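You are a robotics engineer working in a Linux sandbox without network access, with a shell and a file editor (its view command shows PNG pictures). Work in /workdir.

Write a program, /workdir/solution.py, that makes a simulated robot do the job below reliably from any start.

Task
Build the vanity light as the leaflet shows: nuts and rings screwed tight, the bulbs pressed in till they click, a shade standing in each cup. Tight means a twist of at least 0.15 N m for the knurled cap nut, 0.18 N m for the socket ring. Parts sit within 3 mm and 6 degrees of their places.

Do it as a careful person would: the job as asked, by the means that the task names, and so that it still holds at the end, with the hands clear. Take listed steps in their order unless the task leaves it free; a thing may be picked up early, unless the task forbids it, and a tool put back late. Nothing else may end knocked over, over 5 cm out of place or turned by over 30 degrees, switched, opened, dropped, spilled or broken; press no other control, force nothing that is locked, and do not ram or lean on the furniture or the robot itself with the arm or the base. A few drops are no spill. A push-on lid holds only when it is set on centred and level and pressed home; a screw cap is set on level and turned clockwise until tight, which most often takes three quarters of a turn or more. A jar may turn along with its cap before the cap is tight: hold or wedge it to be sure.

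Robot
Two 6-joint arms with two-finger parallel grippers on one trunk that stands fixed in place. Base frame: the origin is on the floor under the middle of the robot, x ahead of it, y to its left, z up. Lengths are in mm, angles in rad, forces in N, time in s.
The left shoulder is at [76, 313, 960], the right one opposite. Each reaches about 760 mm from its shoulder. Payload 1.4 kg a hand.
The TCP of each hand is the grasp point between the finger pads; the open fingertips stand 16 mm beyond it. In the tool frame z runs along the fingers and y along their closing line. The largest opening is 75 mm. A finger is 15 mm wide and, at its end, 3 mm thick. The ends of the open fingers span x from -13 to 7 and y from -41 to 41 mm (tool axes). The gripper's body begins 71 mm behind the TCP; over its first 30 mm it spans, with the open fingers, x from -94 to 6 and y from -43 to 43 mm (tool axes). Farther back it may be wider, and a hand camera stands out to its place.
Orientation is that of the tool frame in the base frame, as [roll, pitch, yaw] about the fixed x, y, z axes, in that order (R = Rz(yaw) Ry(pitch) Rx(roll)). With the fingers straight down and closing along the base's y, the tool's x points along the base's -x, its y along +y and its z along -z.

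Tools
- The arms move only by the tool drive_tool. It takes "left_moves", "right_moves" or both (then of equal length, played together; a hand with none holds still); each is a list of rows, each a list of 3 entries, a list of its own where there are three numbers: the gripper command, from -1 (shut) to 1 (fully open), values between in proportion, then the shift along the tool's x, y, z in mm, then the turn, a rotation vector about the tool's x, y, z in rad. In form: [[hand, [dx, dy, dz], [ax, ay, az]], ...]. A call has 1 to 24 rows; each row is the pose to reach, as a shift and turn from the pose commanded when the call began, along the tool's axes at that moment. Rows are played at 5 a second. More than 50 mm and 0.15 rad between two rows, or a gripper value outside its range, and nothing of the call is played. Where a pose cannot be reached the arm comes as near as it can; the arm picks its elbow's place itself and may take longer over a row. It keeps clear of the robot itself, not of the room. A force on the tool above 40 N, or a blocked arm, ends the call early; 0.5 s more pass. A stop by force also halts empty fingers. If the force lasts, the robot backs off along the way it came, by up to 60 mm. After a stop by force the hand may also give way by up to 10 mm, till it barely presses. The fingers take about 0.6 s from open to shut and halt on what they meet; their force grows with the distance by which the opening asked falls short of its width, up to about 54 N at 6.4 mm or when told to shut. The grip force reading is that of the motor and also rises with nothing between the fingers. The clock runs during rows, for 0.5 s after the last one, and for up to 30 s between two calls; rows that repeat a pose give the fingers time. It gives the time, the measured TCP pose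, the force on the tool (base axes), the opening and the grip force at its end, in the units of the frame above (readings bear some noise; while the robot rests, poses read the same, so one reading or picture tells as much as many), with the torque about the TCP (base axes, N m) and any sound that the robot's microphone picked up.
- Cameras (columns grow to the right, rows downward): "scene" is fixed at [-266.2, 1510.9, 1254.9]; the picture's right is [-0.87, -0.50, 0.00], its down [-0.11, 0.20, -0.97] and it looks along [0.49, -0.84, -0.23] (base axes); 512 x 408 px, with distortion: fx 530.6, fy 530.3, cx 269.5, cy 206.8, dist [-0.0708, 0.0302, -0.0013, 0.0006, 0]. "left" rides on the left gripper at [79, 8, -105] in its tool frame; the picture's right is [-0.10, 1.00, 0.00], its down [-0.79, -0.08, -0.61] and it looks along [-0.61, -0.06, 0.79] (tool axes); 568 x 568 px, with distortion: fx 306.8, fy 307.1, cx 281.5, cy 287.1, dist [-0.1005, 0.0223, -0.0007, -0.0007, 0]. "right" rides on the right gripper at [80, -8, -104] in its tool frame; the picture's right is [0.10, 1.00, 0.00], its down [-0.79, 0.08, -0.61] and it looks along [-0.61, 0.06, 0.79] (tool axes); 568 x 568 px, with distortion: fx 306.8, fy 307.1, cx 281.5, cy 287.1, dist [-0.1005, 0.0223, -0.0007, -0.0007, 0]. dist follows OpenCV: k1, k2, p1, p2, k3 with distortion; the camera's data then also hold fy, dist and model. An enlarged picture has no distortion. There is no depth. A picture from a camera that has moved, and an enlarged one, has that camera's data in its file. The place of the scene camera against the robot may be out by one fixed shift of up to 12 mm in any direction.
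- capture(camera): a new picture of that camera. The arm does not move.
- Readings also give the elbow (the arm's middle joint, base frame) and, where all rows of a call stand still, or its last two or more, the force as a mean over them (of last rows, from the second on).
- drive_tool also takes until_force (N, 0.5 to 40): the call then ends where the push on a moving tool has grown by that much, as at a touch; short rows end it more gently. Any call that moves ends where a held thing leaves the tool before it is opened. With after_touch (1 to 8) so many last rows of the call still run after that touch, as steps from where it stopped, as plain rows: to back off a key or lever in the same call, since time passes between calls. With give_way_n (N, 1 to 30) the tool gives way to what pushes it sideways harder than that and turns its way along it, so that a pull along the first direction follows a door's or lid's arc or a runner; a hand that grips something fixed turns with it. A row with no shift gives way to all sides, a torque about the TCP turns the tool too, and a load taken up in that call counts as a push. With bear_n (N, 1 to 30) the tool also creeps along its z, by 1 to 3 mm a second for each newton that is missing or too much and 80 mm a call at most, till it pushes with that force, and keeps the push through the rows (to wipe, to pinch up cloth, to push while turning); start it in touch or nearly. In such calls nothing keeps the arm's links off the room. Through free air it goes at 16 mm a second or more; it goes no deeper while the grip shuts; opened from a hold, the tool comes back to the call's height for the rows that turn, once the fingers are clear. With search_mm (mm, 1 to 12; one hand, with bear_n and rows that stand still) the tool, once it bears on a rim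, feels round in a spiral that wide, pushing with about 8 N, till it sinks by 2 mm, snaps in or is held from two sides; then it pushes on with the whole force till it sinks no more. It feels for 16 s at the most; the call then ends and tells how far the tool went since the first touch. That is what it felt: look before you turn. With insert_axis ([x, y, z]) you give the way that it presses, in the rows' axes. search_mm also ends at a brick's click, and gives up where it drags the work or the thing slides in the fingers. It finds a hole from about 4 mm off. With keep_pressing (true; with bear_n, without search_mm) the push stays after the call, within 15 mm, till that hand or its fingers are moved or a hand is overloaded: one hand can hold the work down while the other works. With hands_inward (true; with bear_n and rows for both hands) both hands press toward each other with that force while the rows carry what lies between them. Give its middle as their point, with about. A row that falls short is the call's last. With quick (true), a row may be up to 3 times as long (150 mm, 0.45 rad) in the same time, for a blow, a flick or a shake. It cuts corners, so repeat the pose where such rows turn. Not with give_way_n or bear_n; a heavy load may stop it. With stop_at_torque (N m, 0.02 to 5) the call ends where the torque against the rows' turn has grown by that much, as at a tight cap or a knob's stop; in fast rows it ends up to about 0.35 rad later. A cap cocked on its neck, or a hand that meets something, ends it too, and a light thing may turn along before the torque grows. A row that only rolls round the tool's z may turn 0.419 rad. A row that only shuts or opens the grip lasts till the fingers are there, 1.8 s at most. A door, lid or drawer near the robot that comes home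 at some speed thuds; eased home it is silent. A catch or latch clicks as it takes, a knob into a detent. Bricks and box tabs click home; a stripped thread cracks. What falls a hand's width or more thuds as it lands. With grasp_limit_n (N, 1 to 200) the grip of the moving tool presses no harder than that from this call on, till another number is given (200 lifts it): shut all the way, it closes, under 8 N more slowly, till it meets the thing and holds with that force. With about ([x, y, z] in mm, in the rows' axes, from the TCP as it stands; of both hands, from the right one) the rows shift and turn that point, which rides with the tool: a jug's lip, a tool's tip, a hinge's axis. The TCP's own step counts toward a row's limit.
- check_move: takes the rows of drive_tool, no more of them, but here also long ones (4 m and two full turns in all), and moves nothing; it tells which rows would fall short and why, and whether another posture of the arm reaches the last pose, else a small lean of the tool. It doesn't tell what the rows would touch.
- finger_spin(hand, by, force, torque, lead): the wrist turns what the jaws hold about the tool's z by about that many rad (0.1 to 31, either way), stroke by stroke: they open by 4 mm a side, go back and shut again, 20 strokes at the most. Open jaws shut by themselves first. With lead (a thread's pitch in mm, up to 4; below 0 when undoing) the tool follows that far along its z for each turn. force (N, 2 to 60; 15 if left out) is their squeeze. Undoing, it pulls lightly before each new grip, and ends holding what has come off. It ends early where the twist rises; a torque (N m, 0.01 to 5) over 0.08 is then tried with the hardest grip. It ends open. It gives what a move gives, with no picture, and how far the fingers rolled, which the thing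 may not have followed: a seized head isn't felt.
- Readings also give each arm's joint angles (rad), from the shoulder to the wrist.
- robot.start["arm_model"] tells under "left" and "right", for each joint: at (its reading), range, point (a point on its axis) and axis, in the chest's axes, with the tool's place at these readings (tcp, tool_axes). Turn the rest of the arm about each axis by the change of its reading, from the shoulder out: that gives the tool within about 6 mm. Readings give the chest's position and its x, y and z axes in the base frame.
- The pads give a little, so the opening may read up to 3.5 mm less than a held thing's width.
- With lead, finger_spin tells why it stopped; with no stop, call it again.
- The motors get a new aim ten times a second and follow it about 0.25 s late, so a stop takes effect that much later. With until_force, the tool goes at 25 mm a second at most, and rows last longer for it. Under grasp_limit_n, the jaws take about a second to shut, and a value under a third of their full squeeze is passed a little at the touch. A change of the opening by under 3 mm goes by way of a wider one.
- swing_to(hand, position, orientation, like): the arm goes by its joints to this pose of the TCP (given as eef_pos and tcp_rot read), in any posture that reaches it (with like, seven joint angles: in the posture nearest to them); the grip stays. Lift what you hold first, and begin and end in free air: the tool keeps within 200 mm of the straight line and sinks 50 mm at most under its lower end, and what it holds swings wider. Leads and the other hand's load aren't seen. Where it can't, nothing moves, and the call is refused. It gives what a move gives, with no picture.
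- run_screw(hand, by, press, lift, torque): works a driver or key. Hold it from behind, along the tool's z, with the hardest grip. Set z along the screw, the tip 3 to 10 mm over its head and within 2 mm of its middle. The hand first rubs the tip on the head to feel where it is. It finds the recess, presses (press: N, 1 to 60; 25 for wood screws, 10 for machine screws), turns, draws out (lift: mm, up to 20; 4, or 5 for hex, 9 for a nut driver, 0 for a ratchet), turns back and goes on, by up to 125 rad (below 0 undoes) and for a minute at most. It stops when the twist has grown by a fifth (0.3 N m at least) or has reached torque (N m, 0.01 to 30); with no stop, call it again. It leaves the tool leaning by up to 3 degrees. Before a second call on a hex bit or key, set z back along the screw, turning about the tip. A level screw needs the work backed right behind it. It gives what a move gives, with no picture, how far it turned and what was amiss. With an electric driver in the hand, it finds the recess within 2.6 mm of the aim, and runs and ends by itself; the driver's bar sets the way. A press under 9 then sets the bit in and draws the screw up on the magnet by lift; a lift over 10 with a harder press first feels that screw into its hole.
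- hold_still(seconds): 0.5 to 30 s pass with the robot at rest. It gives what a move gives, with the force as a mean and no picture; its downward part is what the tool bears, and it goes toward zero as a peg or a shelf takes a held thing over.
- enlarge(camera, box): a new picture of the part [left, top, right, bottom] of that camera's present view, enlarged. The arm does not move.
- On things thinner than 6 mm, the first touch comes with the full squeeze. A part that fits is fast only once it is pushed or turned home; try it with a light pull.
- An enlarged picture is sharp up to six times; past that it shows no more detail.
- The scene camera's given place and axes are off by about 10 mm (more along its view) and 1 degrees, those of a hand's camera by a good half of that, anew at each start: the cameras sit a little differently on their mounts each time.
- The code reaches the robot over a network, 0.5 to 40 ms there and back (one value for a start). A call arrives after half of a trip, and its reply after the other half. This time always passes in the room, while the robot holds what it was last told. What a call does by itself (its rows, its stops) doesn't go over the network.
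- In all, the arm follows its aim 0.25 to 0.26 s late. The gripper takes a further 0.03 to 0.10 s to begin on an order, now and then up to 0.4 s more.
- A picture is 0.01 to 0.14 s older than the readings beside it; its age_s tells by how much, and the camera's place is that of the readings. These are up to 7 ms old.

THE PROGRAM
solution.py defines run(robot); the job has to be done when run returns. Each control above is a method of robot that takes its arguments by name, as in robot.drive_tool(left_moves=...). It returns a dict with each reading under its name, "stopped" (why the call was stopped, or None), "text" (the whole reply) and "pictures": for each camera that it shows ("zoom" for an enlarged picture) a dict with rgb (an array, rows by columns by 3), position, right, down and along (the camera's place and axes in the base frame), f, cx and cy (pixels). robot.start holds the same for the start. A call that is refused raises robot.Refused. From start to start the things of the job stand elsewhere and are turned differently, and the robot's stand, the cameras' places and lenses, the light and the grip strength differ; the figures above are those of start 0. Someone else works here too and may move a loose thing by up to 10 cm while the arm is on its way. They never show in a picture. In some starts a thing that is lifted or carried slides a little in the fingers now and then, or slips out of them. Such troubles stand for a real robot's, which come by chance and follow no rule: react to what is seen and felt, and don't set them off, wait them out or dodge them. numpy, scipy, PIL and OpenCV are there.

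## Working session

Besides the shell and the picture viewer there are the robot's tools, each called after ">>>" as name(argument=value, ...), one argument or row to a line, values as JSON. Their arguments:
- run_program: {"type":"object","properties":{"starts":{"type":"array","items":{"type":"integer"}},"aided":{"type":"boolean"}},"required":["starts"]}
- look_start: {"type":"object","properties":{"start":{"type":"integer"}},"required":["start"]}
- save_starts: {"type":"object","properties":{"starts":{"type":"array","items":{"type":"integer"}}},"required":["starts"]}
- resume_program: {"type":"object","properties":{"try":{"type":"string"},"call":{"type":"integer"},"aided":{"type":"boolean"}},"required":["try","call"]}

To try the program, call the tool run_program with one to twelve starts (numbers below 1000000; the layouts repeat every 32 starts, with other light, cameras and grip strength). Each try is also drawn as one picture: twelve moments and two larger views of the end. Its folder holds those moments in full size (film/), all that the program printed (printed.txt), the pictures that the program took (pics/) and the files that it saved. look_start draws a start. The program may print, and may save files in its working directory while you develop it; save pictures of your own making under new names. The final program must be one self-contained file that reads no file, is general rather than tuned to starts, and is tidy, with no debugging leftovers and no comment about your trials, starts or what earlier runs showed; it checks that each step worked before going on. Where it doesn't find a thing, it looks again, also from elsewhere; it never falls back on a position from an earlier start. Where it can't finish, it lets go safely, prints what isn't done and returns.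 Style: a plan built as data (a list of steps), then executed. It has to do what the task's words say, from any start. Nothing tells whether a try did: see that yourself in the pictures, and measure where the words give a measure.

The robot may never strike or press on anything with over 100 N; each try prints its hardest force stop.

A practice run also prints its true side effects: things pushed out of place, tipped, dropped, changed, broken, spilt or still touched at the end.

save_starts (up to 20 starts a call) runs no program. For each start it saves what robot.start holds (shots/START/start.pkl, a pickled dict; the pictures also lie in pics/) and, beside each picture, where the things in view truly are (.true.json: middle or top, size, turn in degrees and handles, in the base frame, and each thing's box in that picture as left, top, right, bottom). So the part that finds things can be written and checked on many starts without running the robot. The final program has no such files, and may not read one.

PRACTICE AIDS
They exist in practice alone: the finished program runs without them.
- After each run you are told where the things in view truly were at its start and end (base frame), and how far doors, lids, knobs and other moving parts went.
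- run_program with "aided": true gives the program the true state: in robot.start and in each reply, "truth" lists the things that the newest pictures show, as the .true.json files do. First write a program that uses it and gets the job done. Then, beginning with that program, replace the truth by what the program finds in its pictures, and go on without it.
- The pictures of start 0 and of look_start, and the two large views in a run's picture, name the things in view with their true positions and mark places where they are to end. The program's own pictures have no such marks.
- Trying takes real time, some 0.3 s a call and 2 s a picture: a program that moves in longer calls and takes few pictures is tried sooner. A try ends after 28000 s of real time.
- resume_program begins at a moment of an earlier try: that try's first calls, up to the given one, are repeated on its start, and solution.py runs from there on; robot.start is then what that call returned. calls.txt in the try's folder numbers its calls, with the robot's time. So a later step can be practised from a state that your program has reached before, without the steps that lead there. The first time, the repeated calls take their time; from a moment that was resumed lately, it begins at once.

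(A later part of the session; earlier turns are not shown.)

>>> run_program(
  starts=[267,269,271,272],
)

```text
start 267: the program ran to its end; ended at 1900 s after 815 calls; force stops 0; side effects: none; picture: runs/062_start267/film.png
truly, at the start (base frame, mm): cover bar middle [271.0, -105.0, 744.0], turned -90.0 degrees; stem sleeve middle [270.0, 152.0, 750.0], turned 11.0 degrees; shade cup middle [336.0, 152.0, 748.0], turned -93.0 degrees; opal shade middle [350.0, -259.0, 782.0], turned -70.0 degrees; stem sleeve middle [659.0, 160.0, 750.0], turned 24.0 degrees; shade cup middle [422.0, 136.0, 748.0], turned 117.0 degrees; opal shade middle [358.0, -364.0, 782.0], turned -127.0 degrees; stem sleeve middle [395.0, 54.0, 750.0], turned -72.0 degrees; shade cup middle [529.0, 180.0, 748.0], turned 32.0 degrees; opal shade middle [488.0, -373.0, 782.0], turned 53.0 degrees; knurled cap nut middle [433.0, -112.0, 749.0], turned 118.0 degrees; knurled cap nut middle [374.0, -428.0, 749.0], turned -93.0 degrees; socket ring middle [273.0, -399.0, 753.0], turned 45.0 degrees; capsule bulb middle [428.0, -198.0, 766.0], turned 103.0 degrees; socket ring middle [253.0, -324.0, 753.0], turned 85.0 degrees; capsule bulb middle [342.0, -116.0, 766.0], turned -30.0 degrees
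truly, at the end (base frame, mm): cover bar middle [490.0, -131.0, 774.0], turned -90.0 degrees; stem sleeve middle [489.0, -240.0, 789.0], turned -38.0 degrees; shade cup middle [489.0, -130.0, 807.0], turned -133.0 degrees; opal shade middle [490.0, -20.0, 845.0], turned -40.0 degrees; stem sleeve middle [490.0, -20.0, 789.0], turned 4.0 degrees; shade cup middle [489.0, -240.0, 807.0], turned 67.0 degrees; opal shade middle [488.0, -240.0, 845.0], turned -59.0 degrees; stem sleeve middle [489.0, -130.0, 789.0], turned -103.0 degrees; shade cup middle [490.0, -19.0, 807.0], turned 12.0 degrees; opal shade middle [490.0, -130.0, 845.0], turned 81.0 degrees; knurled cap nut middle [490.0, -75.0, 788.0], turned 112.0 degrees; knurled cap nut middle [490.0, -185.0, 788.0], turned -38.0 degrees; capsule bulb middle [490.0, -20.0, 848.0], turned -90.0 degrees; capsule bulb middle [490.0, -240.0, 848.0], turned 93.0 degrees
put on the shade at +110 mm: the shade is not where it should be
The lamp is built.

start 269: the program ran to its end; ended at 2124 s after 927 calls; force stops 0; side effects: none; picture: runs/062_start269/film.png
truly, at the start (base frame, mm): cover bar middle [371.0, -99.0, 744.0], turned -90.0 degrees; stem sleeve middle [467.0, 222.0, 750.0], turned -80.0 degrees; shade cup middle [372.0, 211.0, 748.0], turned -59.0 degrees; opal shade middle [432.0, -365.0, 782.0], turned -99.0 degrees; stem sleeve middle [404.0, 115.0, 750.0], turned 120.0 degrees; shade cup middle [530.0, 182.0, 748.0], turned -90.0 degrees; opal shade middle [511.0, -301.0, 782.0], turned -134.0 degrees; stem sleeve middle [498.0, 56.0, 750.0], turned -83.0 degrees; shade cup middle [619.0, 222.0, 748.0], turned 147.0 degrees; opal shade middle [735.0, -337.0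, 782.0], turned 154.0 degrees; knurled cap nut middle [522.0, 105.0, 749.0], turned -36.0 degrees; knurled cap nut middle [442.0, 12.0, 749.0], turned 12.0 degrees; socket ring middle [436.0, -112.0, 753.0], turned 84.0 degrees; socket ring middle [457.0, -183.0, 753.0], turned -119.0 degrees; capsule bulb middle [590.0, -316.0, 766.0], turned -21.0 degrees; socket ring middle [341.0, -335.0, 753.0], turned 116.0 degrees
truly, at the end (base frame, mm): cover bar middle [590.0, -81.0, 774.0], turned -90.0 degrees; stem sleeve middle [590.0, 30.0, 789.0], turned -139.0 degrees; shade cup middle [589.0, -190.0, 807.0], turned -109.0 degrees; opal shade middle [591.0, -189.0, 845.0], turned -137.0 degrees; stem sleeve middle [590.0, -190.0, 789.0], turned 81.0 degrees; shade cup middle [589.0, 30.0, 807.0], turned -98.0 degrees; opal shade middle [591.0, -79.0, 845.0], turned -114.0 degrees; stem sleeve middle [589.0, -80.0, 789.0], turned -102.0 degrees; shade cup middle [589.0, -79.0, 807.0], turned 137.0 degrees; opal shade middle [590.0, 31.0, 845.0], turned -178.0 degrees; knurled cap nut middle [590.0, -25.0, 788.0], turned -67.0 degrees; knurled cap nut middle [590.0, -135.0, 788.0], turned -36.0 degrees; socket ring middle [590.0, 30.0, 816.0], turned 88.0 degrees; capsule bulb middle [590.0, 30.0, 848.0], turned 88.0 degrees; socket ring middle [590.0, -190.0, 816.0], turned -148.0 degrees; capsule bulb middle [590.0, -190.0, 848.0], turned -89.0 degrees
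put on the cup at -110 mm: the cup is not where it should be
The lamp is built.

start 271: the program ran to its end; ended at 1909 s after 803 calls; force stops 0; side effects: none; picture: runs/062_start271/film.png
truly, at the start (base frame, mm): cover bar middle [323.0, 12.0, 744.0], turned -88.0 degrees; stem sleeve middle [421.0, 192.0, 750.0], turned 56.0 degrees; shade cup middle [322.0, 254.0, 748.0], turned 137.0 degrees; opal shade middle [485.0, -241.0, 782.0], turned 134.0 degrees; stem sleeve middle [395.0, 119.0, 750.0], turned 47.0 degrees; shade cup middle [424.0, 292.0, 748.0], turned -137.0 degrees; opal shade middle [599.0, -268.0, 782.0], turned -93.0 degrees; stem sleeve middle [498.0, 224.0, 750.0], turned 78.0 degrees; shade cup middle [621.0, 295.0, 748.0], turned -74.0 degrees; opal shade middle [569.0, -194.0, 782.0], turned -95.0 degrees; knurled cap nut middle [686.0, 300.0, 749.0], turned 71.0 degrees; knurled cap nut middle [539.0, -318.0, 749.0], turned 133.0 degrees; socket ring middle [417.0, -140.0, 753.0], turned 107.0 degrees; capsule bulb middle [490.0, -46.0, 754.0], turned 93.0 degrees; socket ring middle [304.0, -237.0, 753.0], turned 37.0 degrees; capsule bulb middle [457.0, 143.0, 766.0], turned 133.0 degrees
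truly, at the end (base frame, mm): cover bar middle [540.0, 20.0, 774.0], turned -90.0 degrees; stem sleeve middle [539.0, 130.0, 789.0], turned 45.0 degrees; shade cup middle [539.0, -90.0, 807.0], turned 97.0 degrees; opal shade middle [541.0, 130.0, 845.0], turned 162.0 degrees; stem sleeve middle [540.0, -90.0, 789.0], turned 18.0 degrees; shade cup middle [540.0, 131.0, 807.0], turned 173.0 degrees; opal shade middle [540.0, 20.0, 845.0], turned -74.0 degrees; stem sleeve middle [540.0, 20.0, 789.0], turned 67.0 degrees; shade cup middle [540.0, 20.0, 807.0], turned -105.0 degrees; opal shade middle [538.0, -91.0, 845.0], turned -85.0 degrees; knurled cap nut middle [540.0, 75.0, 788.0], turned 48.0 degrees; knurled cap nut middle [540.0, -35.0, 788.0], turned 68.0 degrees; socket ring middle [540.0, -90.0, 816.0], turned -141.0 degrees; capsule bulb middle [540.0, -90.0, 848.0], turned 90.0 degrees
The lamp is built.

start 272: the program ran to its end; ended at 2288 s after 1032 calls; force stops 0; side effects: none; picture: runs/062_start272/film.png
truly, at the start (base frame, mm): cover bar middle [278.0, -30.0, 744.0], turned -90.0 degrees; stem sleeve middle [297.0, 174.0, 750.0], turned -97.0 degrees; shade cup middle [388.0, 239.0, 748.0], turned -39.0 degrees; opal shade middle [349.0, -304.0, 782.0], turned 13.0 degrees; stem sleeve middle [354.0, 49.0, 750.0], turned -34.0 degrees; shade cup middle [403.0, 147.0, 748.0], turned -5.0 degrees; opal shade middle [424.0, -274.0, 782.0], turned -93.0 degrees; stem sleeve middle [360.0, -50.0, 750.0], turned -174.0 degrees; shade cup middle [528.0, 249.0, 748.0], turned -65.0 degrees; opal shade middle [510.0, -279.0, 782.0], turned -105.0 degrees; knurled cap nut middle [599.0, 237.0, 749.0], turned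 -12.0 degrees; knurled cap nut middle [597.0, -311.0, 749.0], turned -106.0 degrees; socket ring middle [405.0, -194.0, 753.0], turned -115.0 degrees; capsule bulb middle [319.0, 236.0, 766.0], turned -145.0 degrees; socket ring middle [383.0, -135.0, 753.0], turned -70.0 degrees; capsule bulb middle [347.0, -205.0, 766.0], turned 42.0 degrees
truly, at the end (base frame, mm): cover bar middle [490.0, -29.0, 774.0], turned -90.0 degrees; stem sleeve middle [490.0, -30.0, 789.0], turned -128.0 degrees; shade cup middle [489.0, 81.0, 807.0], turned -50.0 degrees; opal shade middle [436.0, -80.0, 765.0], turned 0.0 degrees; stem sleeve middle [489.0, -140.0, 789.0], turned -66.0 degrees; shade cup middle [489.0, -140.0, 807.0], turned -36.0 degrees; opal shade middle [490.0, 80.0, 845.0], turned -114.0 degrees; stem sleeve middle [490.0, 80.0, 789.0], turned 175.0 degrees; shade cup middle [490.0, -29.0, 807.0], turned -96.0 degrees; opal shade middle [490.0, -30.0, 845.0], turned -76.0 degrees; knurled cap nut middle [490.0, 25.0, 788.0], turned -40.0 degrees; knurled cap nut middle [490.0, -85.0, 788.0], turned -121.0 degrees; capsule bulb middle [490.0, 80.0, 848.0], turned -92.0 degrees; socket ring middle [490.0, -140.0, 816.0], turned 56.0 degrees; capsule bulb middle [490.0, -140.0, 848.0], turned 89.0 degrees
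put on the shade at -110 mm: the left hand lost its hold
put on the shade at +110 mm: the shade cannot be reached
put on the shade at +110 mm: the shade cannot be reached
put on the shade at +110 mm: the shade cannot be reached
put on the shade at +110 mm: the shade cannot be reached
put on the shade at +110 mm: the shade cannot be reached
Not done: put on the shade at +110 mm
```

```bash
cd /workdir; cmp solution.py dev/tidy_v4.py && echo same; python3 - <<'E'
import cv2,glob,numpy as np
n=lambda f:int(f.split('/')[-1].split('_')[0])
ims=[]
for d in sorted(glob.glob('runs/06[12]_start*')):
    f=max(glob.glob(d+'/pics/*left.png')+glob.glob(d+'/pics/*right.png'),key=n)
    if d.endswith('272'): f=max(glob.glob(d+'/pics/*zoom.png'),key=n)
    im=cv2.resize(cv2.imread(f),(300,300));cv2.putText(im,d[-3:],(4,20),0,0.7,(0,255,0),2);ims.append(im)
cv2.imwrite('view/m.png',np.vstack([np.hstack(ims[:5]),np.hstack(ims[5:])]))
E
```

```text
same
```

View /workdir/view/m.png

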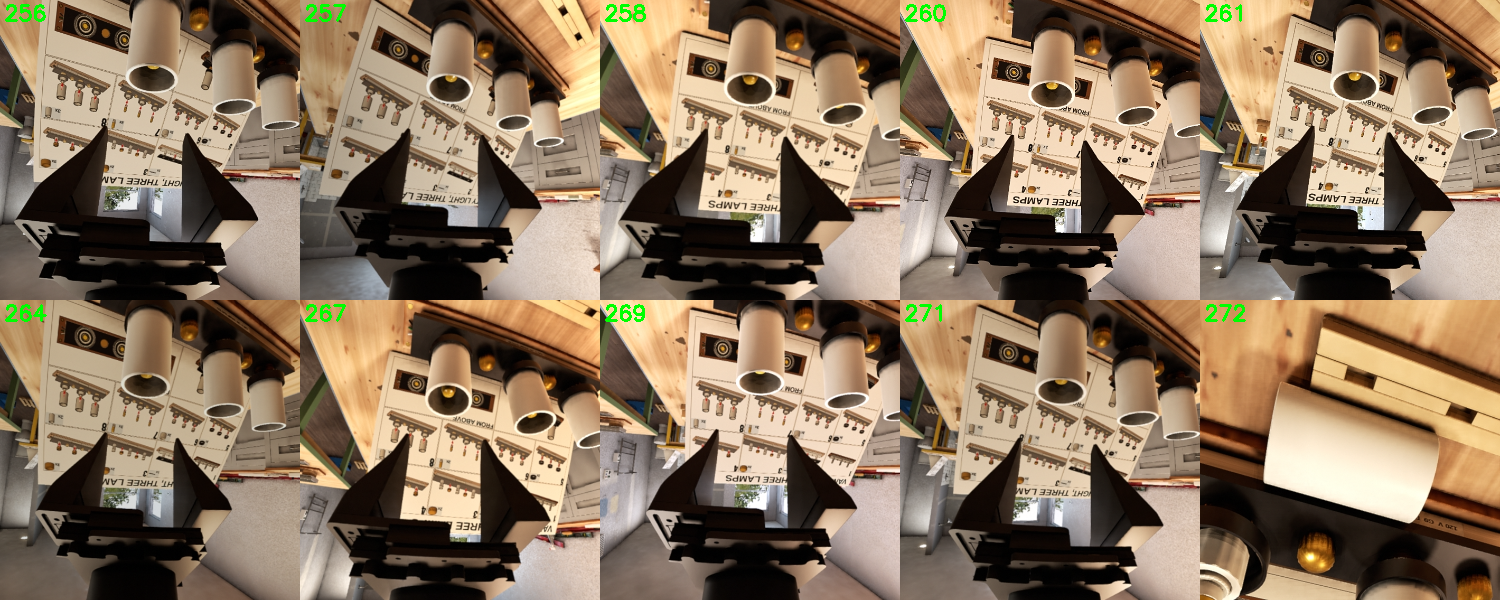

